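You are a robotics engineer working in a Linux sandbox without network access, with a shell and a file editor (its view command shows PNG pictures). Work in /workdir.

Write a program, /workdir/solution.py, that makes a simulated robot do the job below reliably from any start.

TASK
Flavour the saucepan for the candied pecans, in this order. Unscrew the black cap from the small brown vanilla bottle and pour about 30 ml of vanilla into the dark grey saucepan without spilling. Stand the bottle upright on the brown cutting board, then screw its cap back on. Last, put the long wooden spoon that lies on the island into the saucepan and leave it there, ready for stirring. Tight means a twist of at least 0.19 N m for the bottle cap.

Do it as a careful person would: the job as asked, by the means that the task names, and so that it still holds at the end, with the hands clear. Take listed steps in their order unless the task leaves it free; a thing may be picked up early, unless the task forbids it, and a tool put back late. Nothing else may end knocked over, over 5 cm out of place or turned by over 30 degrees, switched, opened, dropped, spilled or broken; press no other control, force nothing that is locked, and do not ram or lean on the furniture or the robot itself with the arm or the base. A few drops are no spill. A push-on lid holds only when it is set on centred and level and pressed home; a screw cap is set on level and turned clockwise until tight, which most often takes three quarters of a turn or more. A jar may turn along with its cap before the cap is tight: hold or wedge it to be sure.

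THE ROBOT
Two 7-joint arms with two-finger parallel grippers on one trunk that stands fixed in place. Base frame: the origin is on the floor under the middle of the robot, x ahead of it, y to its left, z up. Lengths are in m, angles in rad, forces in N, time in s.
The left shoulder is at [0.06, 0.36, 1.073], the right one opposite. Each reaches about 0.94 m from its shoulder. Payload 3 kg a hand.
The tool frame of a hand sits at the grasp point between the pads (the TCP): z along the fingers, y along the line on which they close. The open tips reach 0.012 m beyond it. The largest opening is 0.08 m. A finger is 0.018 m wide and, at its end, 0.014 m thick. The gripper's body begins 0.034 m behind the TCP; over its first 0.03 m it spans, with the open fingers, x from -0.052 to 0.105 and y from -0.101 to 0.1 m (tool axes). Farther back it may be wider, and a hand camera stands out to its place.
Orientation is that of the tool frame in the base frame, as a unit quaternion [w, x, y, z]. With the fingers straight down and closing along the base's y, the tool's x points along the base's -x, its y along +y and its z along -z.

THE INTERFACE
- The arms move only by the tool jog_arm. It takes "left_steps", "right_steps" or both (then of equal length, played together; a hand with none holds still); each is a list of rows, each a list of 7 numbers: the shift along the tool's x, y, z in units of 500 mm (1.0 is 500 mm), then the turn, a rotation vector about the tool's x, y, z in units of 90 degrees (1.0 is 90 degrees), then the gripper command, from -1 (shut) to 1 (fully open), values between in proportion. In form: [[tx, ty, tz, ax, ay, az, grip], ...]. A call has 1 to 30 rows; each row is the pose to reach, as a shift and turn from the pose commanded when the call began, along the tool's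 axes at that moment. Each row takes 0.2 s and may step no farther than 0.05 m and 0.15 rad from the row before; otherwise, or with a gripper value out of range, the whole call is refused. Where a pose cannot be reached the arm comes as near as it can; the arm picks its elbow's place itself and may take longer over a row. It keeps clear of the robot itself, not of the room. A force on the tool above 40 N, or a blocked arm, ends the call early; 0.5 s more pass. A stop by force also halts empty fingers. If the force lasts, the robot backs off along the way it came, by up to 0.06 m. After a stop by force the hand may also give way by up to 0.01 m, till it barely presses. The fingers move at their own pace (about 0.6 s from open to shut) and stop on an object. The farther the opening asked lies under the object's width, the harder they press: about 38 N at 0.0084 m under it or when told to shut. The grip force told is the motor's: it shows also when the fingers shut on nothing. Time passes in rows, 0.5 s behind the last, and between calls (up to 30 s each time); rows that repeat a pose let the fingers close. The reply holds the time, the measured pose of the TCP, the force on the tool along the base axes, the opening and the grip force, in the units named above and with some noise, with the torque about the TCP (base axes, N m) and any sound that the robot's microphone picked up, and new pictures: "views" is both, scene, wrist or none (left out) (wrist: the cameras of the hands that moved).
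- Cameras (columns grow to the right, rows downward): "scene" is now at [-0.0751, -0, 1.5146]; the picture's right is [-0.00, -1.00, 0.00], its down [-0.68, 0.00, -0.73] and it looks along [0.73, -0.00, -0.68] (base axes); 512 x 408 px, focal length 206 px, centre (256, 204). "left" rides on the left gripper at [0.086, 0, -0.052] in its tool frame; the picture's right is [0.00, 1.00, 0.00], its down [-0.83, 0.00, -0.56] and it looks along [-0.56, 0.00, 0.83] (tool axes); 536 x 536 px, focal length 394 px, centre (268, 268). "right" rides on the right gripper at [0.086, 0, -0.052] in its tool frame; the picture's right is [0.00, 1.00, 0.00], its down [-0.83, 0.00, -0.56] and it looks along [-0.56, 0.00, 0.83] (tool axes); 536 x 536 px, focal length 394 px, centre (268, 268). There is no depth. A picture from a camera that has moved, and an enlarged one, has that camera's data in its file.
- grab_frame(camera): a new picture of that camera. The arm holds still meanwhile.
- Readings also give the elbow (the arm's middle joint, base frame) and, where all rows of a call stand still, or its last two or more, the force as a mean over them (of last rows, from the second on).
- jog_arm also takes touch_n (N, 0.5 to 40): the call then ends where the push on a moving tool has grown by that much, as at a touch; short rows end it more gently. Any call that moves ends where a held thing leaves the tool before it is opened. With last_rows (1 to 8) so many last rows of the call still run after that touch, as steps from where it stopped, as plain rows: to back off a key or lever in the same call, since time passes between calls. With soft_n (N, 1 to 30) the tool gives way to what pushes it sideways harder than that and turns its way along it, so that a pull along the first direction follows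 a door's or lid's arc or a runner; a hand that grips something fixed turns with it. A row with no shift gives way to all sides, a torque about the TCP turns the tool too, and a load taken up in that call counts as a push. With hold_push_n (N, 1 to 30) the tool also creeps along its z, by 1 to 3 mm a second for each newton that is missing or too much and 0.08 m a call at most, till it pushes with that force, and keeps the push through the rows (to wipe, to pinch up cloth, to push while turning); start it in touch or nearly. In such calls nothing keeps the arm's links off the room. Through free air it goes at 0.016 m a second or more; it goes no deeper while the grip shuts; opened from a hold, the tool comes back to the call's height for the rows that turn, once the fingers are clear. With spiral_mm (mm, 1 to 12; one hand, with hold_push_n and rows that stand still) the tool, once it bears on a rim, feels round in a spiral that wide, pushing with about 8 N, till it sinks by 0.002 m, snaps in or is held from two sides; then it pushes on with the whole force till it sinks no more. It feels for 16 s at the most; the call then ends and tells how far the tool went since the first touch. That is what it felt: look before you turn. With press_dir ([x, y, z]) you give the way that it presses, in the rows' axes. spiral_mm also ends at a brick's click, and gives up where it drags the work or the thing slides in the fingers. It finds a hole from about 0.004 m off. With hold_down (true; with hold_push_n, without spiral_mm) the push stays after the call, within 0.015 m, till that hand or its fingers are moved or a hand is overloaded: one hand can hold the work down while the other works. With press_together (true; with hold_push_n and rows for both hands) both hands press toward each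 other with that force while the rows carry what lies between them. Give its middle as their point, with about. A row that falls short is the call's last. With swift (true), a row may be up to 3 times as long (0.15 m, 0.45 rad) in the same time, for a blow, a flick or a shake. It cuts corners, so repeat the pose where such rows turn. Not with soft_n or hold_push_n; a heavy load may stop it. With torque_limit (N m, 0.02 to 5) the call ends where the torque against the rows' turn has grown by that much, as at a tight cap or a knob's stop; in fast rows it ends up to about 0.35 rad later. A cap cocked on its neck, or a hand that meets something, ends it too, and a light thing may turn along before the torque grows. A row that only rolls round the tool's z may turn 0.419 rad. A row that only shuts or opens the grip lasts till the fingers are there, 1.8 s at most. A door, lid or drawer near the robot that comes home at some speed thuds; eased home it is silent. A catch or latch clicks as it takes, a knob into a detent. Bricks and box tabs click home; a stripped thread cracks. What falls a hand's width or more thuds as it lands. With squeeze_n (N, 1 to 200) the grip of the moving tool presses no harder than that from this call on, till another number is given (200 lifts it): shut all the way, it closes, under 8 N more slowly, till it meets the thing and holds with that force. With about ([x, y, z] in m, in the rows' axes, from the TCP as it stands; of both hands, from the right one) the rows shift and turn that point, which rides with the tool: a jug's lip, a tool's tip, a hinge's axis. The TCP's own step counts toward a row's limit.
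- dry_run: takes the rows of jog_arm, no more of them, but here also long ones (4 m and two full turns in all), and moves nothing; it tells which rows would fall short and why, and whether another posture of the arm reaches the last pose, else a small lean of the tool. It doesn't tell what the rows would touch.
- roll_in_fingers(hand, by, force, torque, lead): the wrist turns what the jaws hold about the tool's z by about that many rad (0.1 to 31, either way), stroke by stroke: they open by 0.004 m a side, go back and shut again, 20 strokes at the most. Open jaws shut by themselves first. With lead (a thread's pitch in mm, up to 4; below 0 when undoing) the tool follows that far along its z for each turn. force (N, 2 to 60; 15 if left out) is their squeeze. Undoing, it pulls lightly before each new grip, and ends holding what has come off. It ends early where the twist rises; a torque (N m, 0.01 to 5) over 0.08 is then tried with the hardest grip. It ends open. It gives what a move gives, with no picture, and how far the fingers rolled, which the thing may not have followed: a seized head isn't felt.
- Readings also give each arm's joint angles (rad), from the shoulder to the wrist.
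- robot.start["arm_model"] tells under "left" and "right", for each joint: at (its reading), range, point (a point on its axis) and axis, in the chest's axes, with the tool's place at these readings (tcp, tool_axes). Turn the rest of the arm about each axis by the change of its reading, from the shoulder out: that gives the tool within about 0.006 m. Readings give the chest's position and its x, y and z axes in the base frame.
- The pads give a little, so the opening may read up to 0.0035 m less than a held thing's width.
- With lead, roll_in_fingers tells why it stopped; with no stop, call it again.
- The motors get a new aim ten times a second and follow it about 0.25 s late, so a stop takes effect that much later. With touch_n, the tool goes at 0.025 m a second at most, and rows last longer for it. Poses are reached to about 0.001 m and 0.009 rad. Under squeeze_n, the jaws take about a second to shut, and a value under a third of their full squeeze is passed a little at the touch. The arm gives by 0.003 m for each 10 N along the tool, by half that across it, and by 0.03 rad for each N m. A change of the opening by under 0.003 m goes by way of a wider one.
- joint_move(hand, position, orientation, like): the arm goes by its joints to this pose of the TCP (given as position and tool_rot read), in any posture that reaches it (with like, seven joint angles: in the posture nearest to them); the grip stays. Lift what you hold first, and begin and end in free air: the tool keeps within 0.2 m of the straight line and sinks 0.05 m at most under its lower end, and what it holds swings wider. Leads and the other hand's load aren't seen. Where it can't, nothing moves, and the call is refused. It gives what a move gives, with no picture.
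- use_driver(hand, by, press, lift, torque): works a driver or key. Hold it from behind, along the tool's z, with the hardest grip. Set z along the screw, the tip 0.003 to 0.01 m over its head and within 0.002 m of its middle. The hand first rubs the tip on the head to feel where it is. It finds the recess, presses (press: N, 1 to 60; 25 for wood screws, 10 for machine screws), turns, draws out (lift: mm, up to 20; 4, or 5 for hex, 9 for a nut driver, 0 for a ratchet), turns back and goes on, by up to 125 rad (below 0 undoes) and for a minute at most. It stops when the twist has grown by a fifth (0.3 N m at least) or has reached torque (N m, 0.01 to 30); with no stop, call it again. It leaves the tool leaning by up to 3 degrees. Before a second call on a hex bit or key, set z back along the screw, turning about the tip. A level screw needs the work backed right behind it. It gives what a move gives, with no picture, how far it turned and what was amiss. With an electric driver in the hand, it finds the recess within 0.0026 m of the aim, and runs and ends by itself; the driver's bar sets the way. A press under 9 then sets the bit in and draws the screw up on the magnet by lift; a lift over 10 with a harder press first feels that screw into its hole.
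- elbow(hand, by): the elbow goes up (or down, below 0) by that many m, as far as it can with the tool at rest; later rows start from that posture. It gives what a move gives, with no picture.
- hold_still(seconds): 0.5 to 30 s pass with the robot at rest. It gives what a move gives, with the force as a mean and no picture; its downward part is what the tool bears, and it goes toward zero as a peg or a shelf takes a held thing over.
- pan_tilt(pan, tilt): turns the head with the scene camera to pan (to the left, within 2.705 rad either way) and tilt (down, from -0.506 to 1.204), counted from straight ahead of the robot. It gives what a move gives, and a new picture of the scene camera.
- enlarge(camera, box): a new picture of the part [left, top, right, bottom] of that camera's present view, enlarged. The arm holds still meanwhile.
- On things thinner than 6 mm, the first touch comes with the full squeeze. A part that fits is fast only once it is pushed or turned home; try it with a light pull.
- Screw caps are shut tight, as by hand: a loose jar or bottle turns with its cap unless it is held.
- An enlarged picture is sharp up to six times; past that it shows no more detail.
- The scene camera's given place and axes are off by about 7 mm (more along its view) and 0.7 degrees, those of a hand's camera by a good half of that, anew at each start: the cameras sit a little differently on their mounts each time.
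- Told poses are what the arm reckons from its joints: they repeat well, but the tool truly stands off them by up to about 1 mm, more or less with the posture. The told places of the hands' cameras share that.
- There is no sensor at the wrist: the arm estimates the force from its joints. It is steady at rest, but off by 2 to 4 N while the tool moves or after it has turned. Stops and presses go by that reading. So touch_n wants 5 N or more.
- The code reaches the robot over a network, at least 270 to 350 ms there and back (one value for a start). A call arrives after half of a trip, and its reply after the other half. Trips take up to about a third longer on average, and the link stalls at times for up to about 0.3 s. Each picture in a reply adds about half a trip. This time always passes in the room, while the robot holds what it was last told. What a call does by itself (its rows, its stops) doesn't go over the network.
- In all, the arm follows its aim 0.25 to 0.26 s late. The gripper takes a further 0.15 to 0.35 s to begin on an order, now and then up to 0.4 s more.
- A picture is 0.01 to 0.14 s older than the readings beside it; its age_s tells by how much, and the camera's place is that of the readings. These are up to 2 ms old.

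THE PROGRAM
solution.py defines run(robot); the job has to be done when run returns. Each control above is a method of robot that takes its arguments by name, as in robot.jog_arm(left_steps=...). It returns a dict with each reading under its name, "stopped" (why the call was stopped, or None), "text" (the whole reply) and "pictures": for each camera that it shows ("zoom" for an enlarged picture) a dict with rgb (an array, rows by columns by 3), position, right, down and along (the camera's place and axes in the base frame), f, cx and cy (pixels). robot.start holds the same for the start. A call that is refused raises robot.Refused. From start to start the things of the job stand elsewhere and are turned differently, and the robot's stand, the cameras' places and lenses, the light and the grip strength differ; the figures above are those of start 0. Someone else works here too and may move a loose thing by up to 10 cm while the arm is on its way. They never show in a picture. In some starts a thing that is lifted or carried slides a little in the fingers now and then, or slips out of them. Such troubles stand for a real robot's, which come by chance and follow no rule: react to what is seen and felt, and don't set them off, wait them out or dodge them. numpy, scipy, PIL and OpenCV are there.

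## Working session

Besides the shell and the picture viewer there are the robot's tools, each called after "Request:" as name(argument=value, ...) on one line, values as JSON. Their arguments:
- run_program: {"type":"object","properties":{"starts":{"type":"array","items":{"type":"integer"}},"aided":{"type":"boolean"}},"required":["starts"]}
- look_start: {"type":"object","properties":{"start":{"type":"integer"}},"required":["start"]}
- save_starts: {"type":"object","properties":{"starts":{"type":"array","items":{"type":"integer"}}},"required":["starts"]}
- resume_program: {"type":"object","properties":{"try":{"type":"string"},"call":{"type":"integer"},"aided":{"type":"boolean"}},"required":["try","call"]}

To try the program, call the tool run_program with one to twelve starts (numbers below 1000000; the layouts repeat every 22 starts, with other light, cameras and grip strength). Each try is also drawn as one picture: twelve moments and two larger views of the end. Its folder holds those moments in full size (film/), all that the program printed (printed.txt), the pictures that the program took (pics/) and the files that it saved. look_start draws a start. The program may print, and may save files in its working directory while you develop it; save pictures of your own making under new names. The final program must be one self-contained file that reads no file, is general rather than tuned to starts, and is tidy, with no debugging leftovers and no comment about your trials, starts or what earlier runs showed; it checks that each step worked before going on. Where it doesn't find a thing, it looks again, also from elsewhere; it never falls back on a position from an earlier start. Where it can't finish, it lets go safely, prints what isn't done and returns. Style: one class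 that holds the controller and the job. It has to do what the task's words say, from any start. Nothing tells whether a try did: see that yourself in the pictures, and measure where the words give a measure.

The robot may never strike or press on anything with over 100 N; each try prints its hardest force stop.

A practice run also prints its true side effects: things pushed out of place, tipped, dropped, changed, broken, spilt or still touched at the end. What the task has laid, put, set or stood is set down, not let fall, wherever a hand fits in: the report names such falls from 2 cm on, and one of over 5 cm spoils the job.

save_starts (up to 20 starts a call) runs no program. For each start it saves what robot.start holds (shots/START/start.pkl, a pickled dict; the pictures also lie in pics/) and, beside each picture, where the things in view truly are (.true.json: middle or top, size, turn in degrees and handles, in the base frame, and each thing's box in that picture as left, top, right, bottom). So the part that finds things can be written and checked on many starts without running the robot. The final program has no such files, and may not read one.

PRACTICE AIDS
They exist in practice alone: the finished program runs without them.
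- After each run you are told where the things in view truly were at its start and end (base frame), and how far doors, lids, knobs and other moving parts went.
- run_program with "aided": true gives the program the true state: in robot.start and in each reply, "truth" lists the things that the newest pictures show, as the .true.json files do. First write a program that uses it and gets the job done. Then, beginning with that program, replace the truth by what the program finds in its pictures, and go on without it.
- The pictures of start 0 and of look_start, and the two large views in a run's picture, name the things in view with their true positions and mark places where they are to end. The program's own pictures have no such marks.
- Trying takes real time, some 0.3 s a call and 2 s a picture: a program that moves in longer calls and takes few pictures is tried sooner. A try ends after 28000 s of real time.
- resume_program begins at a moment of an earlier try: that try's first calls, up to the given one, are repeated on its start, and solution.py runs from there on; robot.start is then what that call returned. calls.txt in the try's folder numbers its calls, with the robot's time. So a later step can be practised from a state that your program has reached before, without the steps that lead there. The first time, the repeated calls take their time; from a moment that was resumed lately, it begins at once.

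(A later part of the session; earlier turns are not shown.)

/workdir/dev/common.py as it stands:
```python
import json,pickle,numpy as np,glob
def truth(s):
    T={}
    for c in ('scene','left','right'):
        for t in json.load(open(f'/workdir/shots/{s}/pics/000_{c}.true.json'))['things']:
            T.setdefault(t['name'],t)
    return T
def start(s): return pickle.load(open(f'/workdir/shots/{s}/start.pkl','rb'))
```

```bash
cd /workdir/dev; cat >> common.py <<'E'
import cv2
def mosaic(ims,cols,path,scale=1.0):
    ims=[cv2.resize(i,None,fx=scale,fy=scale,interpolation=cv2.INTER_AREA if scale<1 else cv2.INTER_CUBIC) if scale!=1 else i for i in ims]
    h=max(i.shape[0] for i in ims);w=max(i.shape[1] for i in ims)
    rows=(len(ims)+cols-1)//cols
    M=np.zeros((rows*h,cols*w,3),np.uint8)
    for k,i in enumerate(ims):
        if i.ndim==2: i=np.dstack([i]*3)
        M[k//cols*h:k//cols*h+i.shape[0],k%cols*w:k%cols*w+i.shape[1]]=i
    cv2.imwrite(path,M[...,::-1])
E
python3 -c "
from common import *
mosaic([start(s)['pictures'][c]['rgb'][::-1,::-1] for s in (1,9,13) for c in ('left','right')],2,'/tmp/a.png')
mosaic([start(s)['pictures']['scene']['rgb'] for s in (9,21)],1,'/tmp/b.png',2)
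for s in range(22):
    T=truth(s); b=np.array(T['cutting board']['top'])
    print(s,b[:2],'bottle',(np.array(T['vanilla bottle']['centre'])-b)[:2].round(3),'spoon',(np.array(T['wooden spoon']['centre'])-b)[:2].round(3),T['wooden spoon']['yaw'])
"
```

```text
0 [0.822 0.056] bottle [-0.135 -0.282] spoon [-0.222  0.083] -85.0
1 [0.772 0.156] bottle [-0.039 -0.446] spoon [-0.234 -0.043] -81.0
2 [0.772 0.156] bottle [-0.135 -0.373] spoon [-0.222  0.024] 90.0
3 [0.722 0.106] bottle [-0.192 -0.393] spoon [-0.243  0.125] -94.0
4 [0.772 0.156] bottle [-0.174 -0.348] spoon [-0.226  0.049] -78.0
5 [0.772 0.106] bottle [-0.064 -0.332] spoon [-0.218  0.011] 83.0
6 [0.772 0.056] bottle [-0.236 -0.294] spoon [-0.222  0.024] 90.0
7 [0.822 0.106] bottle [-0.075 -0.347] spoon [-0.243 -0.058] 90.0
8 [0.822 0.156] bottle [-0.124 -0.306] spoon [-0.229  0.067] 88.0
9 [0.572 0.106] bottle [-0.029 -0.288] spoon [-0.232 -0.034] 95.0
10 [0.772 0.156] bottle [-0.181 -0.266] spoon [-0.243  0.104] 94.0
11 [0.822 0.106] bottle [-0.157 -0.282] spoon [-0.222  0.024] 90.0
12 [0.822 0.056] bottle [-0.089 -0.285] spoon [-0.222  0.024] 90.0
13 [0.772 0.106] bottle [-0.234 -0.181] spoon [-0.222  0.024] 90.0
14 [0.722 0.106] bottle [-0.121 -0.278] spoon [-0.222  0.024] 90.0
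15 [0.772 0.106] bottle [-0.031 -0.284] spoon [-0.222  0.024] 90.0
16 [0.722 0.106] bottle [-0.225 -0.178] spoon [-0.222  0.024] 90.0
17 [0.772 0.056] bottle [-0.216 -0.28 ] spoon [-0.245  0.068] -85.0
18 [0.772 0.056] bottle [-0.189 -0.303] spoon [-0.227 -0.085] -100.0
19 [0.772 0.156] bottle [-0.217 -0.228] spoon [-0.222  0.024] 90.0
20 [0.822 0.106] bottle [-0.132 -0.377] spoon [-0.244  0.185] -95.0
21 [0.672 0.206] bottle [-0.052 -0.477] spoon [-0.217 -0.024] -82.0
```

View /tmp/a.png

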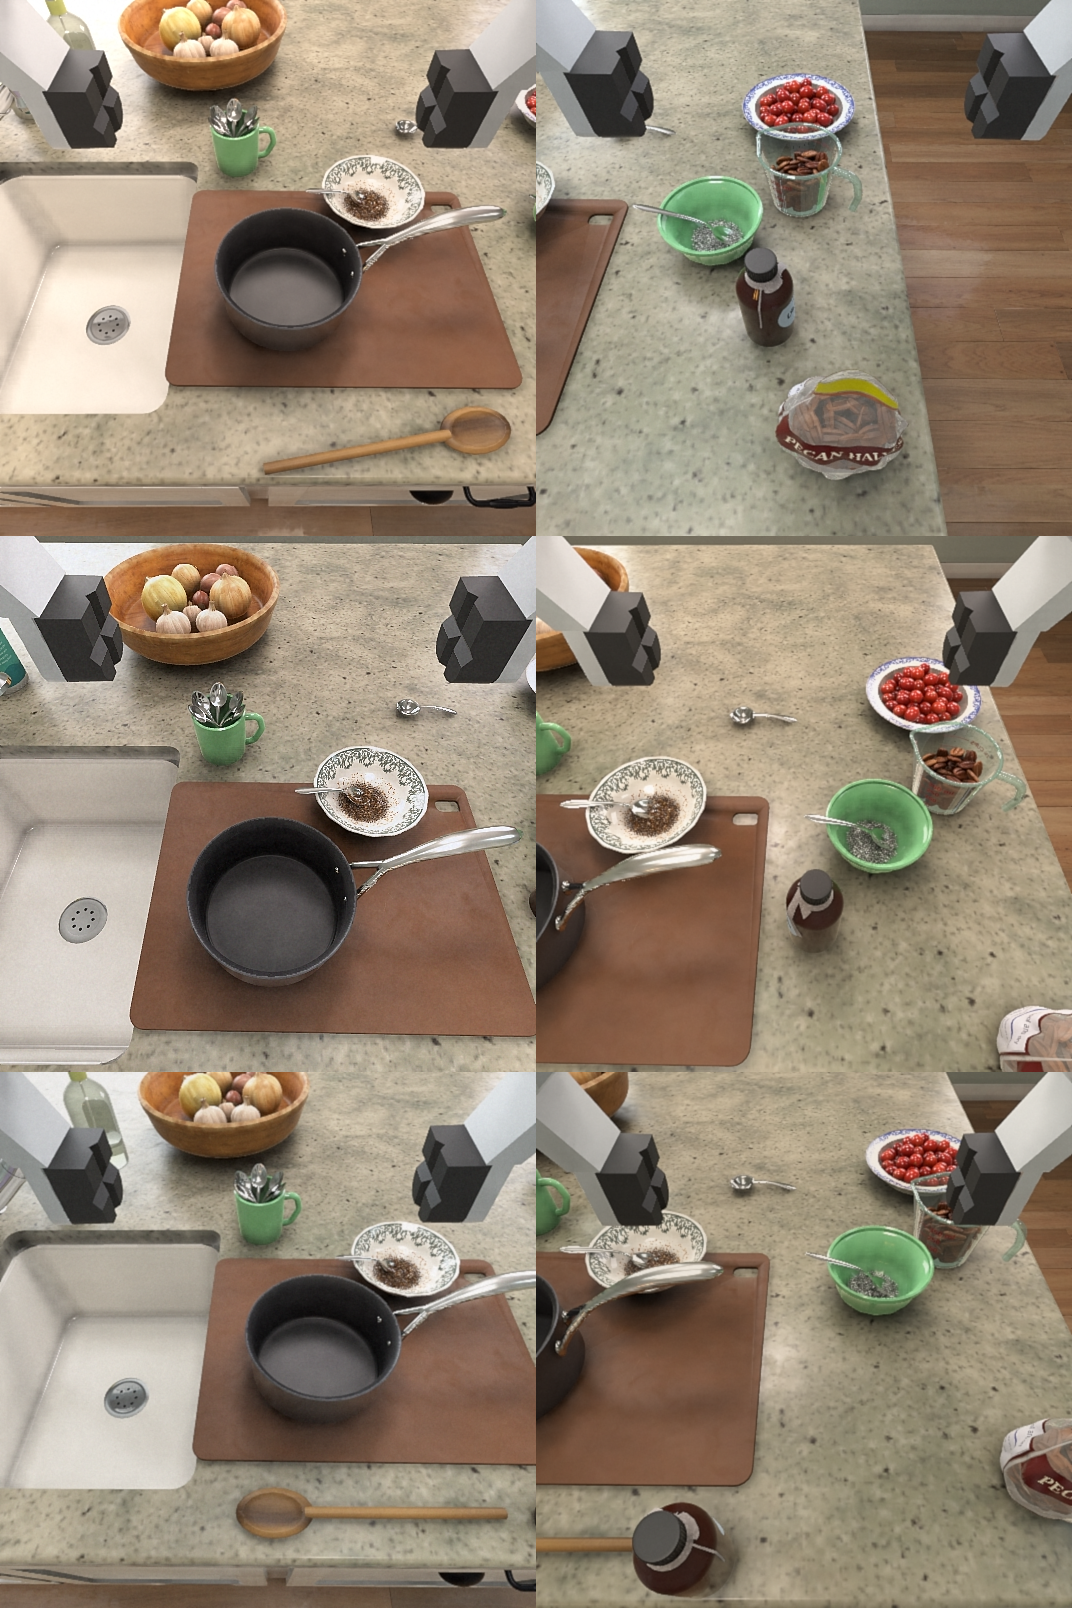

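View /tmp/b.png

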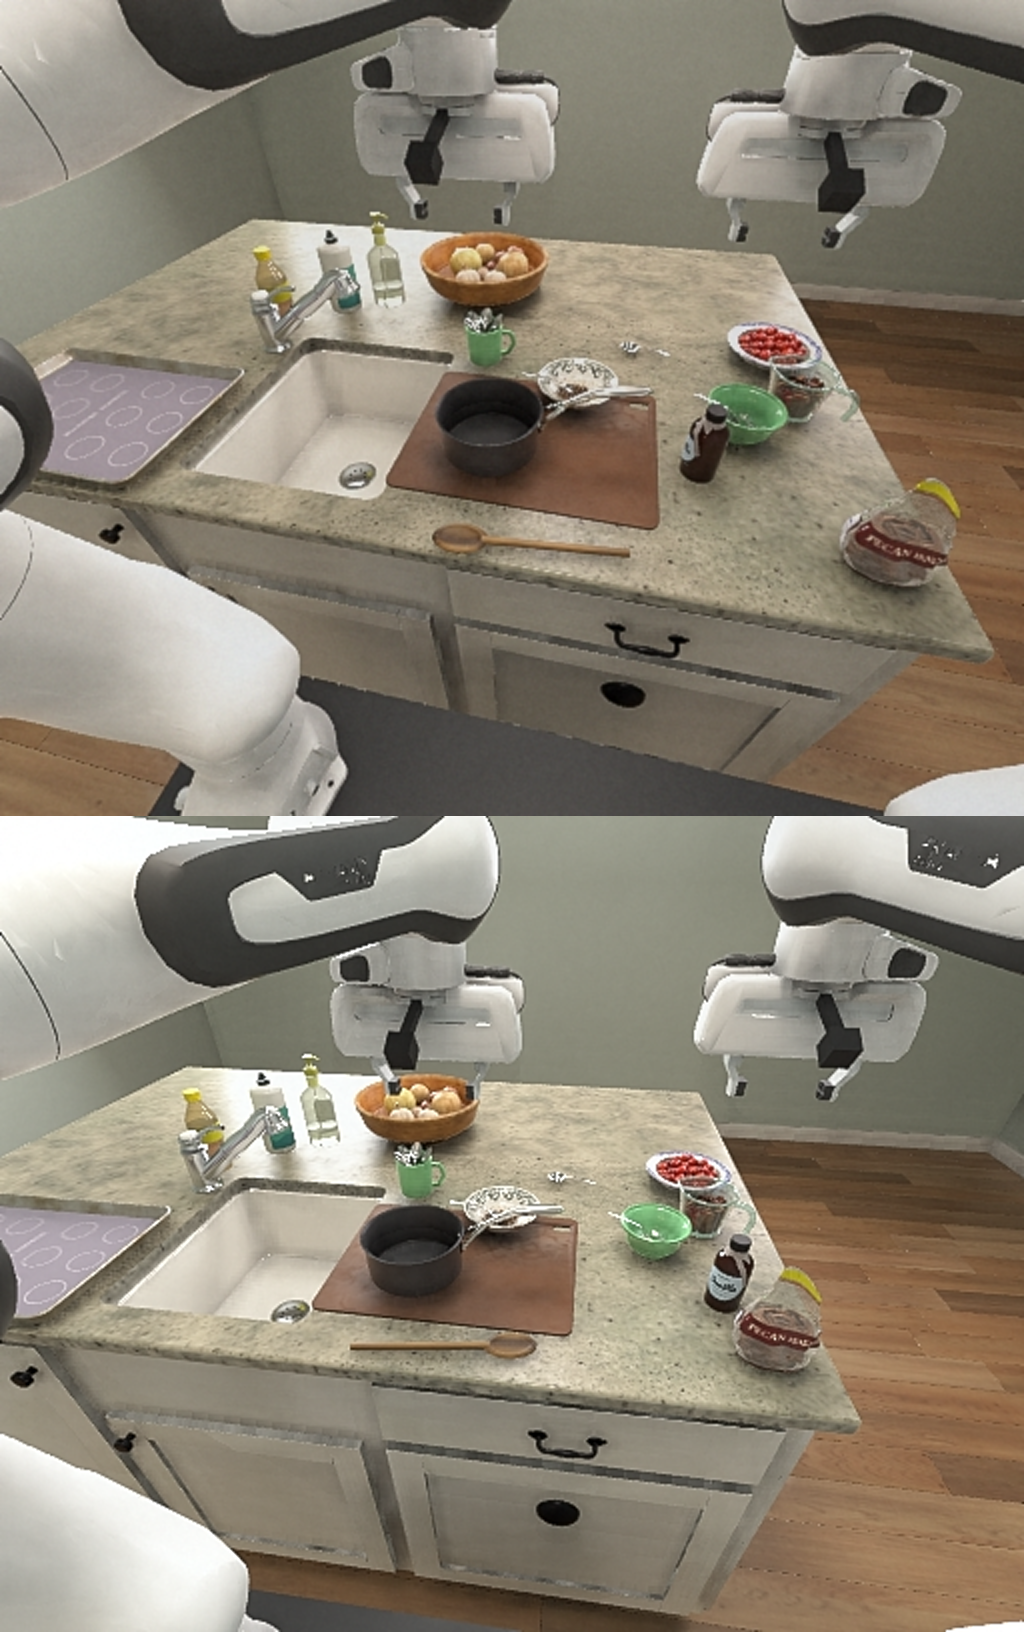

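```bash
cd /workdir; cat > dev/base0.py <<'E'
import numpy as np, cv2, pickle, json
from scipy.spatial.transform import Rotation as Rot
def quat2R(q): return Rot.from_quat([q[1],q[2],q[3],q[0]]).as_matrix()
def R2quat(R):
    q=Rot.from_matrix(R).as_quat(); return [float(q[3]),float(q[0]),float(q[1]),float(q[2])]
def rot(v): return Rot.from_rotvec(v).as_matrix()
def rz(a): return rot([0,0,a])
def ry(a): return rot([0,a,0])
def rx(a): return rot([a,0,0])
DOWN=np.diag([-1.,1,-1])
class B:
    def __init__(s,robot):
        s.r=robot; s.last=robot.start; s.grip={h:(1 if robot.start[h+'_finger_gap']>0.075 else -1) for h in ('left','right')}
    def call(s,name,quiet=False,**k):
        try: r=getattr(s.r,name)(**k)
        except s.r.Refused as e:
            print('REFUSED',name,e); return None
        if 'left_position' in r: s.last=r
        if not quiet: print('>>',name,{a:b for a,b in k.items() if 'steps' not in a},'\n',r['text'])
        elif r.get('stopped'): print('>>',name,'STOP',r['stopped'])
        return r
    def pose(s,h): return np.array(s.last[h+'_position']),quat2R(s.last[h+'_tool_rot'])
    def rows(s,h,p,R,step=0.04,turn=0.13,n=None):
        p0,R0=s.pose(h); d=R0.T@(np.array(p)-p0); w=Rot.from_matrix(R0.T@R).as_rotvec()
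        n=n or int(max(1,np.ceil(np.linalg.norm(d)/step),np.ceil(np.linalg.norm(w)/turn)))
        return [[*map(float,d*k/n/0.5),*map(float,w*k/n/(np.pi/2)),s.grip[h]] for k in range(1,n+1)]
    def move(s,h,p,R=None,step=0.04,turn=0.13,quiet=True,**k):
        if R is None: R=s.pose(h)[1]
        while True:
            rows=s.rows(h,p,R,step,turn)
            r=s.call('jog_arm',quiet,**{h+'_steps':rows[:30]},**k)
            if len(rows)<=30 or r is None or r['stopped']: break
        p1,R1=s.pose(h)
        print('move',h,np.round(p,4),'err',np.round(p1-p,4),round(Rot.from_matrix(R1.T@R).magnitude(),4),'q',s.last[h+'_joint angles'],'F',s.last[h+'_wrist_force'],'t',s.last['clock'])
        return r
    def setgrip(s,h,g,quiet=False,**k):
        s.grip[h]=g
        return s.call('jog_arm',quiet,**{h+'_steps':[[0,0,0,0,0,0,g]]*2},**k)
    def proj(s,pic,p):
        d=np.array(p)-pic['position']; z=d@pic['along']
        return np.array([pic['cx']+pic['f']*(d@pic['right'])/z,pic['cy']+pic['f']*(d@pic['down'])/z])
    def zoom(s,cam,pic,p,half):
        u,v=s.proj(pic,p); H,W=pic['rgb'].shape[:2]
        return s.call('enlarge',camera=cam,box=[int(max(0,u-half)),int(max(0,v-half)),int(min(W,u+half)),int(min(H,v+half))])
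E
cat dev/base0.py > solution.py; cat >> solution.py <<'E'
def run(robot):
    b=B(robot)
    print(robot.start.keys()); print(robot.start['truth'])
    T={t['name']:t for t in robot.start['truth']}
    bot=np.array(T['vanilla bottle']['centre'])
    sc=robot.start['pictures']['scene']
    r=b.zoom('scene',sc,bot,30); print({k:(v if k!='rgb' else v.shape) for k,v in r['pictures']['zoom'].items()}, r.keys())
    for t in (0.5,2,5): b.call('hold_still',seconds=t)
    # side view of right hand
    b.move('left',[0.45,0.35,1.3],DOWN)
    b.move('right',[0.35,0.0,1.40],rz(np.pi/2)@DOWN,quiet=False)
    r=b.call('pan_tilt',pan=0,tilt=0.0)
    sc=r['pictures']['scene']
    b.zoom('scene',sc,[0.35,0,1.50],80)
    b.move('right',[0.35,0.0,1.40],DOWN)
    b.zoom('scene',sc,[0.35,0,1.50],80)
    b.call('dry_run',left_steps=b.rows('left',[0.35,0.1,1.4],DOWN,n=20))
    b.call('dry_run',left_steps=b.rows('left',[0.85,-0.1,1.05],DOWN,n=20))
    # look at bottle from the side
    R=ry(-0.6)@DOWN
    b.move('right',[bot[0]-0.15,bot[1],1.25],R)
    b.move('right',[bot[0]-0.12,bot[1],1.10],R)
    r=b.call('grab_frame',camera='right')
    b.zoom('right',r['pictures']['right'],bot,140)
E
```

```text
(no output)
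```

Request:
run_program(starts=[0], aided=true)

```text
start 0: the program ran to its end; ended at 27 s after 16 calls; force stops 0; side effects: none; picture: runs/003_start0/film.png
truly, at the start (base frame, m): vanilla bottle middle [0.687, -0.226, 0.982], turned -179.0 degrees; saucepan middle [0.798, 0.039, 0.988], turned -80.0 degrees; cutting board top [0.822, 0.056, 0.921], turned 90.0 degrees; wooden spoon middle [0.6, 0.139, 0.921], turned -85.0 degrees; bottle cap middle [0.687, -0.226, 1.044], turned -179.0 degrees
truly, at the end (base frame, m): vanilla bottle middle [0.687, -0.226, 0.982], turned -179.0 degrees; saucepan middle [0.798, 0.039, 0.988], turned -80.0 degrees; cutting board top [0.822, 0.056, 0.921], turned 90.0 degrees; wooden spoon middle [0.6, 0.139, 0.921], turned -85.0 degrees; bottle cap middle [0.687, -0.226, 1.044], turned -179.0 degrees; sugar spoon middle [0.906, -0.285, 0.962], turned -88.0 degrees; small green bowl middle [0.906, -0.313, 0.949], turned 90.0 degrees; island top drawer middle [0.754, -0.17, 0.752], slid to 0.0 (shut 0.0, open 0.39); cutting board middle [0.822, 0.056, 0.918], turned 89.0 degrees
truly, parts that move: island top drawer slides from 0 (shut) to 390 (open) mm: 0 at the start, 0 to 0 on the way, 0 at the end
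ght_position: [0.3495, 0.0001, 1.3999]
right_tool_rot: [0.0, 0.708, -0.706, 0.001]
right_wrist_force: [2.2, -0.4, -1.5]
right_ft_torque: [-0.11, 0.39, 0.38]
right_finger_gap: 0.08
right_gripper_force: 0.0
right_joint angles: [0.49, -0.134, 0.351, 1.342, 0.047, 1.925, -0.721]
right_elbow: [0.077, -0.3191, 1.3971]
right joints allow a turn about the tool's z of: [2.793, -2.967]
chest position: [-0.0002, -0.0003, 1.0731]
chest axes: [[1.0, 0.0, 0.0001], [0.0, 1.0, 0.0002], [-0.0001, -0.0002, 1.0]]
head pan, tilt: [0.0, 0.749]
move right [0.35 0.   1.4 ] err [-0.0005  0.0001 -0.0001] 0.0035 q [0.49, -0.134, 0.351, 1.342, 0.047, 1.925, -0.721] F [2.2, -0.4, -1.5] t 15.4
>> pan_tilt {'pan': 0, 'tilt': 0.0} 
 clock: 17.1
left_position: [0.4502, 0.3499, 1.3]
left_tool_rot: [0.0, 0.0, 1.0, 0.0]
left_wrist_force: [1.2, 0.2, -0.5]
left_ft_torque: [0.05, 0.14, 0.08]
left_finger_gap: 0.08
left_gripper_force: 0.1
left_joint angles: [0.093, -0.482, -0.047, 1.965, -0.023, 1.658, 0.049]
left_elbow: [-0.013, 0.3708, 1.3911]
right_position: [0.3496, 0.0002, 1.4]
right_tool_rot: [0.0, 0.708, -0.706, 0.0]
right_wrist_force: [2.8, 0.2, -1.3]
right_ft_torque: [-0.13, 0.61, 0.33]
right_finger_gap: 0.08
right_gripper_force: 0.0
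right_joint angles: [0.489, -0.134, 0.351, 1.344, 0.049, 1.925, -0.717]
right_elbow: [0.077, -0.3191, 1.3971]
chest position: [-0.0001, -0.0001, 1.0731]
chest axes: [[1.0, 0.0, 0.0], [0.0, 1.0, 0.0], [0.0, 0.0, 1.0]]
head pan, tilt: [0.0, 0.002]
>> enlarge {'camera': 'scene', 'box': [175, 167, 335, 327]} 
 2.55 times; it has an f, cx and cy of its own
move right [0.35 0.   1.4 ] err [ 0.0005  0.0005 -0.0005] 0.0045 q [0.389, -0.141, 0.436, 1.346, 0.061, 1.922, 0.843] F [0.3, -0.3, 0.7] t 21.2
>> enlarge {'camera': 'scene', 'box': [175, 167, 335, 327]} 
 2.55 times; it has an f, cx and cy of its own
>> dry_run {} 
 every row is in reach
>> dry_run {} 
 left hand would fall short: row 15, 16, 17, 18, 19, 20 (row 15: the arm is stretched; short by 0.011 m and 0.0 rad; no clear posture reaches the last pose from here)
move right [ 0.537 -0.226  1.25 ] err [-0.0013 -0.0001 -0.0001] 0.0077 q [0.208, -0.517, 0.089, 2.328, -0.171, 0.764, 0.386] F [0.0, -1.4, 0.1] t 24.9
move right [ 0.567 -0.226  1.1  ] err [ 0.0013 -0.0003  0.0002] 0.0073 q [0.094, -0.298, 0.159, 2.529, -0.321, 0.34, 0.538] F [-0.7, -1.2, 0.9] t 26.5
>> grab_frame {'camera': 'right'} 
 taken
>> enlarge {'camera': 'right', 'box': [131, 88, 411, 368]} 
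 1.91 times; it has an f, cx and cy of its own
```

```bash
cd /workdir; ls -R runs/003_start0; cat runs/003_start0/calls.txt; grep -v -E "chest|elbow|head pan|tool_rot|finger_gap|gripper_force|joint angles" runs/003_start0/printed.txt | cut -c1-900 | head -60
```

```text
runs/003_start0:
calls.txt
film
film.png
pics
printed.txt
solution.py

runs/003_start0/film:
00_0s.png
01_10s.png
02_10s.png
03_15s.png
04_15s.png
05_17s.png
06_17s.png
07_22s.png
08_22s.png
09_27s.png
10_27s.png
11_27s.png

runs/003_start0/pics:
000_left.json
000_left.png
000_right.json
000_right.png
000_scene.json
000_scene.png
001_zoom.json
001_zoom.png
009_scene.json
009_scene.png
010_zoom.json
010_zoom.png
012_zoom.json
012_zoom.png
018_right.json
018_right.png
019_zoom.json
019_zoom.png
1 0.2 s enlarge
2 1.6 s hold_still
3 4.4 s hold_still
4 10.2 s hold_still
5 12.0 s jog_arm
6 15.4 s jog_arm
7 17.1 s pan_tilt
8 17.6 s enlarge
9 21.2 s jog_arm
10 21.5 s enlarge
11 21.9 s dry_run
12 22.2 s dry_run
13 24.9 s jog_arm
14 26.5 s jog_arm
15 26.8 s grab_frame
16 27.2 s enlarge
[{'name': 'vanilla bottle', 'centre': [0.687, -0.226, 0.982], 'size': [0.06, 0.06, 0.134], 'yaw': -179.0, 'tilt': 0, 'foot_top_z': [0.915, 1.049]}, {'name': 'saucepan', 'centre': [0.798, 0.039, 0.988], 'size': [0.359, 0.182, 0.133], 'yaw': -80.0, 'tilt': 0, 'foot_top_z': [0.921, 1.054], 'handles': [[0.819, -0.076, 1.045]]}, {'name': 'cutting board', 'top': [0.822, 0.056, 0.921], 'size': [0.4, 0.3], 'yaw': 90.0}, {'name': 'wooden spoon', 'centre': [0.6, 0.139, 0.921], 'size': [0.29, 0.049, 0.012], 'yaw': -85.0, 'tilt': 0, 'foot_top_z': [0.915, 0.927]}, {'name': 'bottle cap', 'centre': [0.687, -0.226, 1.044], 'size': [0.03, 0.03, 0.017], 'yaw': -179.0, 'tilt': 0, 'foot_top_z': [1.035, 1.052]}]
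>> enlarge {'camera': 'scene', 'box': [276, 145, 336, 205]} 
 6.80 times; it has an f, cx and cy of its own
{'position': array([-0.0751, -0.    ,  1.5146]), 'right': array([-2.e-04, -1.e+00,  0.e+00]), 'down': array([-6.803e-01,  1.000e-04, -7.329e-01]), 'along': array([ 7.329e-01, -1.000e-04, -6.803e-01]), 'f': 1401.2, 'cx': -84.0, 'cy': 401.2, 'age_s': 0.043, 'rgb': (408, 512, 3)} dict_keys(['stopped', 'text', '6.80 times; it has an f, cx and cy of its own', 'truth', 'pictures'])
>> hold_still {'seconds': 0.5} 
 clock: 1.6
left_position: [0.4522, 0.1752, 1.3577]
left_wrist_force: [0.0, 0.0, 0.3]
left_mean force: [0.03, 0.0, 0.27]
left_ft_torque: [-0.02, 0.07, -0.02]
right_position: [0.4259, -0.2329, 1.3273]
right_wrist_force: [-0.2, -0.2, 0.1]
right_mean force: [-0.08, -0.1, 0.01]
right_ft_torque: [0.05, -0.01, -0.01]
>> hold_still {'seconds': 2} 
 clock: 4.4
left_position: [0.4522, 0.1752, 1.3577]
left_wrist_force: [-0.2, -0.1, 0.2]
left_mean force: [-0.1, -0.09, 0.26]
left_ft_torque: [0.03, 0.04, -0.02]
right_position: [0.4259, -0.2329, 1.3273]
right_wrist_force: [-0.4, -0.2, 0.2]
right_mean force: [-0.23, -0.17, 0.22]
right_ft_torque: [0.0, -0.08, 0.03]
>> hold_still {'seconds': 5} 
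 clock: 10.2
left_position: [0.4522, 0.1752, 1.3577]
left_wrist_force: [-0.1, 0.1, 0.6]
left_mean force: [-0.19, -0.01, 0.34]
left_ft_torque: [0.06, 0.11, 0.01]
right_position: [0.4259, -0.2329, 1.3273]
right_wrist_force: [-0.1, -0.2, 0.0]
right_mean force: [-0.24, -0.12, -0.03]
right_ft_torque: [-0.02, 0.0, 0.03]
move left [0.45 0.35 1.3 ] err [ 0.0002 -0.0005  0.0001] 0.0045 q [0.093, -0.482, -0.049, 1.965, -0.019, 1.658, 0.047] F [1.1, -0.7, -0.2] t 12.0
>> jog_arm {} 
 clock: 15.4
left_position: [0.4502, 0.3496, 1.3001]
left_wrist_force: [1.0, 0.4, -0.8]
left_ft_torque: [0.08, 0.06, 0.04]
right_position: [0.3495, 0.0001, 1.3999]
right_wrist_force: [2.2, -0.4, -1.5]
right_ft_torque: [-0.11, 0.39, 0.38]
right joints allow a turn about the tool's z of: [2.793, -2.967]
move right [0.35 0.   1.4 ] err [-0.0005  0.0001 -0.0001] 0.0035 q [0.49, -0.134, 0.351, 1.342, 0.047, 1.925, -0.721] F [2.2, -0.4, -1.5] t 15.4
>> pan_tilt {'pan': 0, 'tilt': 0.0} 
 clock: 17.1
left_position: [0.4502, 0.3499, 1.3]
left_wrist_force: [1.2, 0.2, -0.5]
left_ft_torque: [0.05, 0.14, 0.08]
right_position: [0.3496, 0.0002, 1.4]
right_wrist_force: [2.8, 0.2, -1.3]
right_ft_torque: [-0.13, 0.61, 0.33]
>> enlarge {'camera': 'scene', 'box': [175, 167, 335, 327]} 
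 2.55 times; it has an f, cx and cy of its own
move right [0.35 0.   1.4 ] err [ 0.0005  0.0005 -0.0005] 0.0045 q [0.389, -0.141, 0.436, 1.346, 0.061, 1.922, 0.843] F [0.3, -0.3, 0.7] t 21.2
>> enlarge {'camera': 'scene', 'box': [175, 167, 335, 327]} 
 2.55 times; it has an f, cx and cy of its own
>> dry_run {} 
 every row is in reach
```

```bash
cd /workdir/dev; cat >> common.py <<'E'
def load(path):
    path=path if path.endswith('.png') else path+'.png'
    d=json.load(open(path[:-4]+'.json')); d={k:(np.array(v) if isinstance(v,list) else v) for k,v in d.items()}
    d['rgb']=cv2.imread(path)[...,::-1].copy(); return d
def proj(pic,p):
    d=np.array(p)-pic['position']; z=d@pic['along']
    return np.stack([pic['cx']+pic['f']*(d@pic['right'])/z,pic['cy']+pic['f']*(d@pic['down'])/z],-1)
def rectify(pic,origin,eu,ev,w,h,res):
    u,v=np.meshgrid(np.arange(w),np.arange(h))
    P=np.array(origin)+res*(u[...,None]*np.array(eu)+v[...,None]*np.array(ev))
    uv=proj(pic,P).astype(np.float32)-0.5
    return cv2.remap(pic['rgb'],uv[...,0],uv[...,1],cv2.INTER_CUBIC)
def grid(im,step,big=5):
    im=im.copy(); o=im.copy()
    for k,x in enumerate(range(0,im.shape[1],step)): cv2.line(o,(x,0),(x,im.shape[0]),(255,0,0) if k%big==0 else (0,255,255),1)
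    for k,x in enumerate(range(0,im.shape[0],step)): cv2.line(o,(0,x),(im.shape[1],x),(255,0,0) if k%big==0 else (0,255,255),1)
    return cv2.addWeighted(im,.7,o,.3,0)
E
python3 -c "
from common import *
D='../runs/003_start0/pics/'
a=[grid(rectify(load(D+n),[0.35,0.15,1.65],[0,-1,0],[0,0,-1],600,600,0.0005),20) for n in ('010_zoom','012_zoom')]
a.append(load(D+'019_zoom')['rgb'][::-1,::-1]);a.append(load(D+'001_zoom')['rgb'])
mosaic(a,2,'/tmp/a.png')"
```

```text
(no output)
```

View /tmp/a.png

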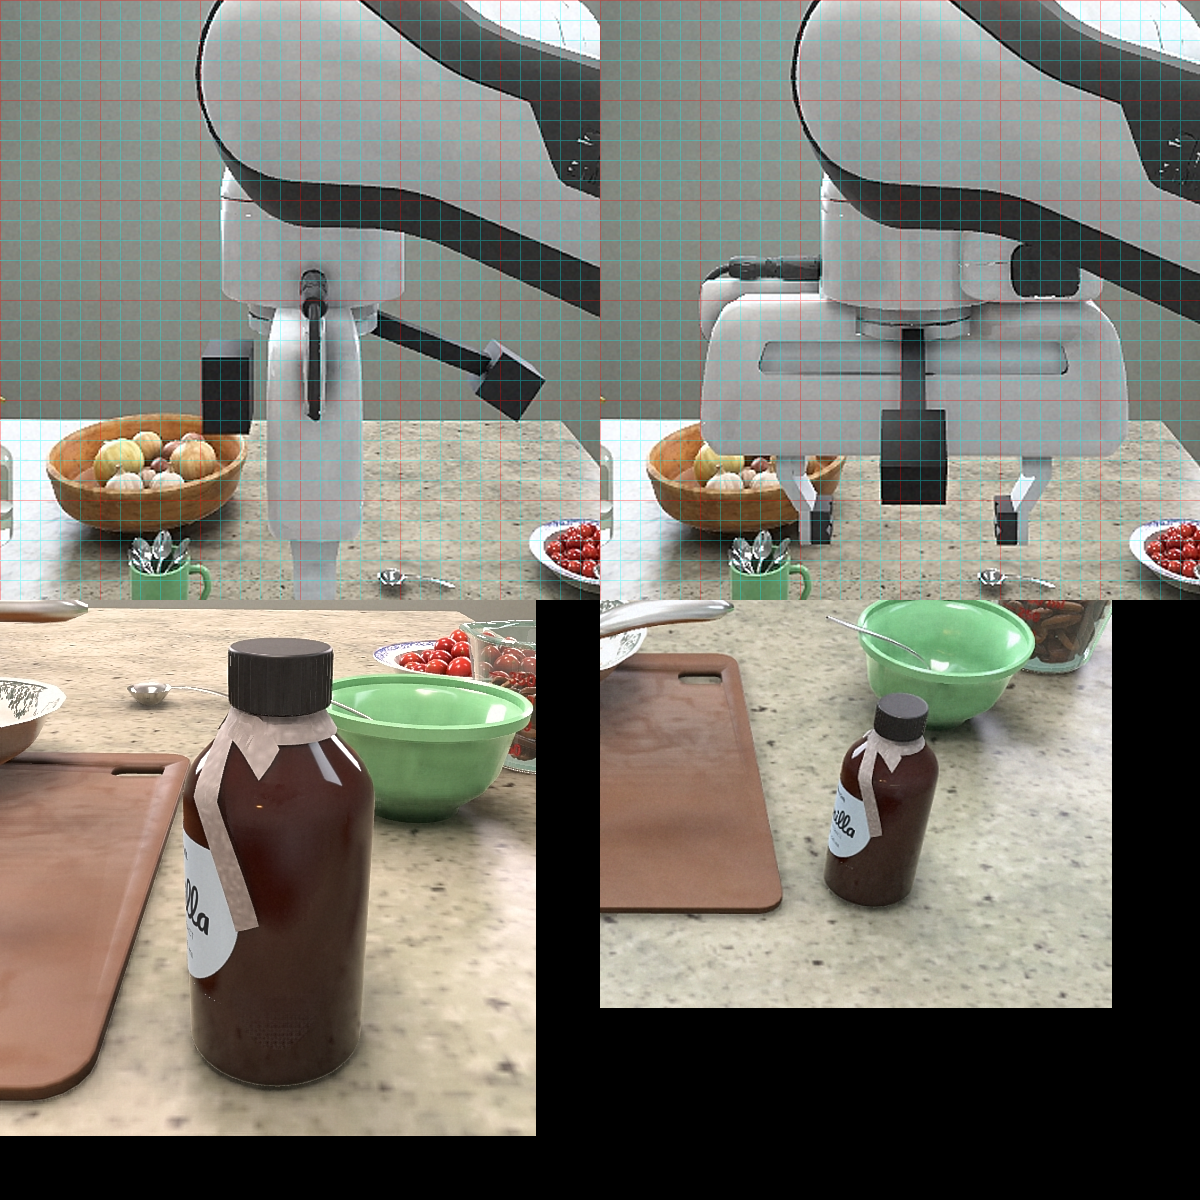

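```bash
cd /workdir/dev; python3 -c "
from common import *
D='../runs/003_start0/pics/'
p=load(D+'019_zoom'); print(p['position'])
r=rectify(p,[0.687,-0.226+0.05,0.915+0.15],[0,-1,0],[0,0,-1],500,850,0.0002)
e=np.clip((r.astype(float)-20)*4.5,0,255).astype(np.uint8)
mosaic([grid(r,50),e],2,'/tmp/a.png')"
```

```text
[ 0.467  -0.2263  1.0946]
```

View /tmp/a.png

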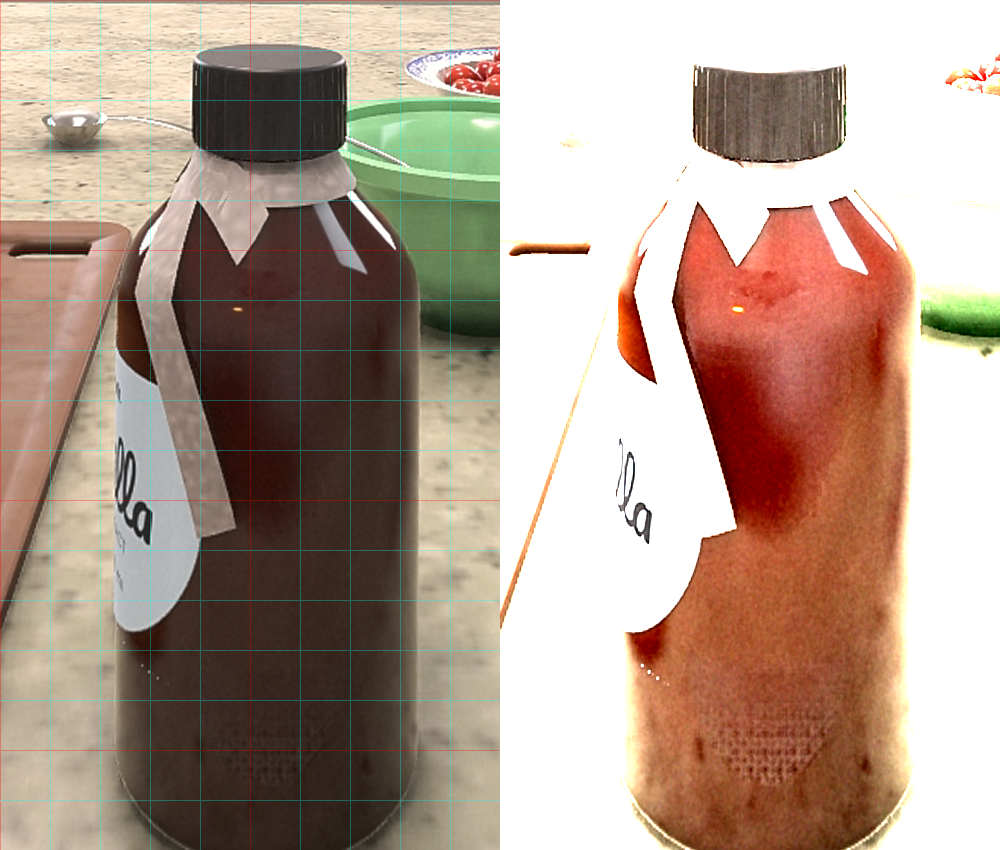

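```bash
cd /workdir/dev; cat > kin.py <<'E'
from common import *
from base0 import *
from scipy.optimize import least_squares
M=start(0)['arm_model']; CH=np.array([0,0,1.0731])
def fk(h,q):
    m=M[h]; R=np.eye(3); t=np.zeros(3); pts=[];axs=[]
    for a,p,x,qq in zip(m['at'],m['point'],m['axis'],q):
        p=np.array(p);x=np.array(x);x=x/np.linalg.norm(x)
        pts.append(R@p+t+CH);axs.append(R@x)
        Q=rot(x*(qq-a)); t=t+R@(p-Q@p); R=R@Q
    return R@np.array(m['tcp'])+t+CH, R@np.array(m['tool_axes']).T, np.array(pts), np.array(axs)
def side(yaw,pitch=0):
    return rz(yaw)@ry(pitch)@np.array([[0,0,1],[0,-1,0],[1,0,0.]])
def ik(h,p,R,q7,seed):
    rg=np.array(M[h]['range'])[:6]
    def f(q):
        a,b,_,_=fk(h,[*q,q7]); return np.r_[a-p,0.3*Rot.from_matrix(b@R.T).as_rotvec()]
    r=least_squares(f,np.clip(seed[:6],rg[:,0]+.01,rg[:,1]-.01),bounds=(rg[:,0],rg[:,1]),max_nfev=60)
    return np.r_[r.x,q7],np.linalg.norm(r.fun)
if __name__=='__main__':
    np.set_printoptions(precision=2,suppress=True,linewidth=150)
    rng=np.random.default_rng(0)
    for p,yaw in (([0.72,-0.06,0.98],-0.3),([0.47,0,0.98],-0.3),([0.6,-0.15,0.98],-0.5),([0.74,0.22,1.06],0),([0.5,0.27,1.06],0)):
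        print(p,yaw)
        for q7 in (-1.5,-1.1,-0.7,-0.3,0.1,0.7):
            S=[]
            for k in range(6):
                q,e=ik('left',np.array(p),side(yaw),q7,np.array([rng.uniform(-1,1),rng.uniform(-.5,1),rng.uniform(-1,1),2.2,rng.choice([-2,2]),0.8]))
                if e<1e-3 and not any(np.abs(q-s).max()<.05 for s in S): S.append(q)
            for q in S:
                _,_,P,A=fk('left',q); print('   ',q,'elbow',P[3],'wrist',P[4])
E
python3 kin.py
```

```text
[0.72, -0.06, 0.98] -0.3
    [ 0.61  0.62  0.01  1.76 -2.71  0.85 -0.3 ] elbow [0.27 0.22 1.28] wrist [0.53 0.03 1.06]
    [ 1.27  0.81 -0.77  1.7  -2.59  0.65  0.1 ] elbow [0.2  0.12 1.25] wrist [ 0.52 -0.01  1.07]
    [ 1.58  1.31 -1.29  1.6  -2.57  0.37  0.7 ] elbow [0.14 0.05 1.13] wrist [ 0.51 -0.05  1.05]
    [-1.56 -1.31  1.85  1.6  -2.57  0.37  0.7 ] elbow [0.14 0.05 1.13] wrist [ 0.51 -0.05  1.05]
[0.47, 0, 0.98] -0.3
    [-0.57  0.64  1.38  2.65 -2.77  1.51 -0.7 ] elbow [0.27 0.4  1.32] wrist [0.29 0.12 1.05]
    [ 2.27  0.56 -1.33  2.54 -2.37  0.88  0.1 ] elbow [0.   0.17 1.33] wrist [0.27 0.05 1.07]
    [ 2.41  1.26 -1.44  2.43 -2.43  0.42  0.7 ] elbow [-0.11  0.1   1.16] wrist [0.26 0.01 1.05]
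    [-0.74 -1.26  1.7   2.43 -2.43  0.42  0.7 ] elbow [-0.11  0.1   1.16] wrist [0.26 0.01 1.05]
[0.6, -0.15, 0.98] -0.5
    [ 0.7   0.52  0.12  1.93 -2.76  0.93 -0.3 ] elbow [0.23 0.21 1.31] wrist [ 0.43 -0.03  1.06]
    [ 1.51  0.69 -0.76  1.88 -2.64  0.75  0.1 ] elbow [0.13 0.12 1.28] wrist [ 0.41 -0.06  1.07]
    [-1.27 -1.22  1.87  1.8  -2.62  0.47  0.7 ] elbow [0.04 0.04 1.16] wrist [ 0.39 -0.1   1.05]
    [ 1.88  1.22 -1.27  1.8  -2.62  0.47  0.7 ] elbow [0.04 0.05 1.16] wrist [ 0.39 -0.1   1.05]
[0.74, 0.22, 1.06] 0
    [-0.02  0.26  0.28  2.11 -2.81  0.84 -0.3 ] elbow [0.22 0.34 1.36] wrist [0.53 0.25 1.14]
    [ 1.19  0.45 -0.99  2.07 -2.78  0.7   0.1 ] elbow [0.19 0.22 1.34] wrist [0.53 0.21 1.15]
    [ 1.49  0.96 -1.38  2.02 -2.85  0.54  0.7 ] elbow [0.16 0.1  1.24] wrist [0.53 0.16 1.13]
[0.5, 0.27, 1.06] 0
    [ 1.1  -0.7  -0.95  2.95 -2.86  1.09 -0.7 ] elbow [0.04 0.54 1.35] wrist [0.29 0.33 1.13]
    [ 0.46 -0.45 -0.19  2.92 -2.78  0.96 -0.3 ] elbow [0.01 0.4  1.39] wrist [0.29 0.3  1.14]
    [-0.35 -0.55  0.72  2.88 -2.76  0.81  0.1 ] elbow [-0.03  0.27  1.37] wrist [0.29 0.26 1.15]
    [ 2.37  0.99 -1.86  2.83 -2.84  0.63  0.7 ] elbow [-0.06  0.13  1.27] wrist [0.29 0.21 1.13]
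```

```bash
cd /workdir/dev; python3 - <<'E'
from kin import *
np.set_printoptions(precision=2,suppress=True,linewidth=150)
rng=np.random.default_rng(0)
for p,yaw in (([0.72,-0.07,0.98],0),([0.60,-0.07,1.05],0),([0.47,-0.02,0.98],0),([0.37,-0.02,1.0],0),([0.57,0.08,0.98],0),([0.47,0.08,1.0],0),([0.71,0.2,1.06],0.5),([0.56,0.35,1.06],0.5),([0.46,0.25,1.06],0.5)):
    print(p,yaw)
    for q7 in (-1.5,-1.1,-0.7,-0.3,0.1):
        q,e=ik('left',np.array(p),side(yaw),q7,np.array([0.6,0.4,0.1,2.2,-2.3,1.0]))
        if e<1e-3:
            _,_,P,A=fk('left',q); print('   ',q,'elbow',P[3],'wrist',P[4])
E
cd ..; cat dev/base0.py > solution.py; cat >> solution.py <<'E'
def side(yaw,pitch=0):
    return rz(yaw)@ry(pitch)@np.array([[0,0,1],[0,-1,0],[1,0,0.]])
def run(robot):
    b=B(robot)
    T={t['name']:t for t in robot.start['truth']}
    bot=np.array(T['vanilla bottle']['centre']); brd=np.array(T['cutting board']['top'])
    spot=brd+[-0.10,-0.13,0]
    b.move('right',[bot[0],bot[1],1.12],DOWN)
    b.call('grab_frame',camera='right')
    b.move('right',[bot[0],bot[1],1.050],DOWN,step=0.02)
    b.setgrip('right',-1,views='wrist')
    hov=0.021
    p=[spot[0]-0.12,spot[1],1.12]
    b.call('joint_move',hand='left',position=[float(x) for x in p],orientation=R2quat(side(0)),like=[0.6,0.4,0.1,2.2,-2.3,1.0,-0.6])
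    b.move('left',[spot[0]-0.10,spot[1],0.915+hov+0.058],side(0),step=0.02)
    b.move('right',[bot[0],bot[1],1.050+hov],DOWN,step=0.01)
    b.move('right',[spot[0],spot[1],1.050+hov],DOWN,step=0.02)
    b.call('grab_frame',camera='left')
    b.move('left',[spot[0],spot[1],0.915+hov+0.058],side(0),step=0.01)
    r=b.setgrip('left',-1,views='both'); print(r['truth'])
    b.call('dry_run',right_steps=[[0,0,0,0,0,-k*0.14/(np.pi/2),-1] for k in range(1,28)])
    b.call('dry_run',right_steps=[[0,0,0,0,0,k*0.14/(np.pi/2),-1] for k in range(1,12)])
E
```

```text
[0.72, -0.07, 0.98] 0
    [-0.19  1.17  1.14  1.76 -2.86  1.41 -1.1 ] elbow [0.37 0.35 1.17] wrist [0.51 0.01 1.02]
    [ 0.35  0.72  0.43  1.7  -2.42  1.15 -0.7 ] elbow [0.3  0.24 1.26] wrist [ 0.51 -0.01  1.05]
    [ 1.43  1.   -0.98  1.61 -1.87  0.53 -0.3 ] elbow [0.17 0.08 1.21] wrist [ 0.51 -0.04  1.06]
[0.6, -0.07, 1.05] 0
    [-0.33  0.98  1.35  2.14 -2.68  1.64 -1.1 ] elbow [0.34 0.37 1.23] wrist [0.39 0.01 1.09]
    [ 0.33  0.38  0.57  2.07 -2.24  1.24 -0.7 ] elbow [0.22 0.26 1.34] wrist [ 0.39 -0.01  1.12]
    [ 1.97  1.1  -1.45  1.97 -1.66  0.29 -0.3 ] elbow [0.02 0.07 1.21] wrist [ 0.39 -0.04  1.13]
[0.47, -0.02, 0.98] 0
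    [-0.69 -1.73  1.8   2.56  0.2  -0.12 -1.5 ] elbow [-0.13  0.1   1.01] wrist [0.26 0.07 0.99]
    [-0.41  1.2   1.37  2.55 -2.86  2.05 -1.1 ] elbow [0.37 0.41 1.17] wrist [0.26 0.06 1.02]
    [-0.22  0.66  1.26  2.5  -2.39  1.78 -0.7 ] elbow [0.29 0.33 1.31] wrist [0.26 0.04 1.05]
    [ 2.07  0.45 -1.06  2.41 -1.9   1.02 -0.3 ] elbow [0.04 0.17 1.34] wrist [0.26 0.01 1.06]
[0.37, -0.02, 1.0] 0
    [-0.32 -1.66  1.78  2.71  0.16  0.1  -1.5 ] elbow [-0.21  0.18  1.03] wrist [0.16 0.07 1.01]
    [-0.34 -1.57  1.67  2.7  -0.38  0.11 -1.1 ] elbow [-0.21  0.18  1.07] wrist [0.16 0.06 1.04]
    [-0.21  0.72  1.48  2.64 -2.22  2.02 -0.7 ] elbow [0.29 0.32 1.31] wrist [0.16 0.04 1.07]
[0.57, 0.08, 0.98] 0
    [-0.6   0.63  1.25  2.52 -2.66  1.53 -0.7 ] elbow [0.27 0.41 1.31] wrist [0.36 0.14 1.05]
    [ 0.87  0.21 -0.17  2.46 -2.38  1.19 -0.3 ] elbow [0.16 0.26 1.37] wrist [0.36 0.11 1.06]
    [ 1.98  0.75 -1.3   2.38 -2.22  0.72  0.1 ] elbow [0.04 0.12 1.29] wrist [0.36 0.07 1.07]
[0.47, 0.08, 1.0] 0
    [-0.72 -1.68  1.82  2.81  0.2  -0.39 -1.5 ] elbow [-0.12  0.1   1.02] wrist [0.26 0.17 1.01]
    [ 2.37 -0.61 -1.56  2.76 -2.49  1.7  -0.7 ] elbow [0.25 0.43 1.33] wrist [0.26 0.14 1.07]
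    [ 2.55  0.14 -1.66  2.69 -2.16  1.18 -0.3 ] elbow [0.08 0.27 1.39] wrist [0.26 0.11 1.08]
    [ 2.45  0.98 -1.56  2.6  -2.02  0.51  0.1 ] elbow [-0.09  0.13  1.25] wrist [0.26 0.07 1.09]
[0.71, 0.2, 1.06] 0.5
    [-0.77  0.97  1.39  2.19 -2.62  1.74 -1.1 ] elbow [0.31 0.49 1.24] wrist [0.49 0.17 1.1 ]
    [ 0.02  0.31  0.46  2.11 -2.12  1.26 -0.7 ] elbow [0.23 0.32 1.35] wrist [0.5  0.15 1.13]
[0.56, 0.35, 1.06] 0.5
    [ 1.57 -1.02 -1.41  2.81 -2.75  1.69 -1.1 ] elbow [0.14 0.62 1.25] wrist [0.34 0.32 1.1 ]
    [ 1.32 -0.46 -1.09  2.76 -2.43  1.39 -0.7 ] elbow [0.1  0.48 1.37] wrist [0.35 0.3  1.13]
    [-0.72 -0.35  0.96  2.69 -2.23  0.92 -0.3 ] elbow [0.06 0.27 1.39] wrist [0.37 0.27 1.14]
    [-1.15 -0.88  1.36  2.6  -2.23  0.48  0.1 ] elbow [0.04 0.11 1.29] wrist [0.38 0.24 1.15]
[0.46, 0.25, 1.06] 0.5
    [-0.68 -1.58  1.61  3.01 -0.04 -0.05 -1.5 ] elbow [-0.13  0.1   1.07] wrist [0.24 0.23 1.07]
    [ 1.94 -1.16 -1.34  2.98 -2.55  2.21 -1.1 ] elbow [0.24 0.59 1.22] wrist [0.24 0.22 1.1 ]
    [ 1.52 -0.53 -0.81  2.91 -2.03  1.69 -0.7 ] elbow [0.11 0.47 1.37] wrist [0.25 0.2  1.13]
```

Request:
run_program(starts=[14], aided=true)

```text
start 14: the program crashed; ended at 0 s after 0 calls; force stops 0; side effects: none; picture: runs/004_start14/film.png
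truly, at the start (base frame, m): vanilla bottle middle [0.601, -0.172, 0.982], turned 155.0 degrees; saucepan middle [0.698, 0.089, 0.988], turned -80.0 degrees; cutting board top [0.722, 0.106, 0.921], turned 90.0 degrees; wooden spoon middle [0.5, 0.13, 0.921], turned 90.0 degrees; bottle cap middle [0.601, -0.172, 1.044], turned 155.0 degrees; cutting board middle [0.722, 0.106, 0.918], turned 89.0 degrees
truly, at the end (base frame, m): vanilla bottle middle [0.601, -0.172, 0.982], turned 155.0 degrees; saucepan middle [0.698, 0.089, 0.988], turned -80.0 degrees; cutting board top [0.722, 0.106, 0.921], turned 90.0 degrees; wooden spoon middle [0.5, 0.13, 0.921], turned 90.0 degrees; bottle cap middle [0.601, -0.172, 1.044], turned 155.0 degrees; cutting board middle [0.722, 0.106, 0.918], turned 89.0 degrees
Traceback (most recent call last):
  File "solution.py", line 50, in run
    bot=np.array(T['vanilla bottle']['centre']); brd=np.array(T['cutting board']['top'])
                                                              ~~~~~~~~~~~~~~~~~~^^^^^^^
KeyError: 'top'
```

```bash
cd /workdir; sed -i "s/for t in robot.start\['truth'\]}/for t in robot.start['truth'][::-1]}/" solution.py; cat >> dev/base0.py <<'E'
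def side(yaw,pitch=0):
    return rz(yaw)@ry(pitch)@np.array([[0,0,1],[0,-1,0],[1,0,0.]])
E
cat > dev/show <<'E'
#!/bin/bash
d=${1:-$(ls -d /workdir/runs/* | sort -V | tail -1)}
echo $d; ls $d/pics | grep png | tr '\n' ' '; echo
grep -v -E "^ ?(chest|left_elbow|right_elbow|head pan|clock)" $d/printed.txt | cut -c1-${W:-600}
E
chmod +x dev/show
```

```text
(no output)
```

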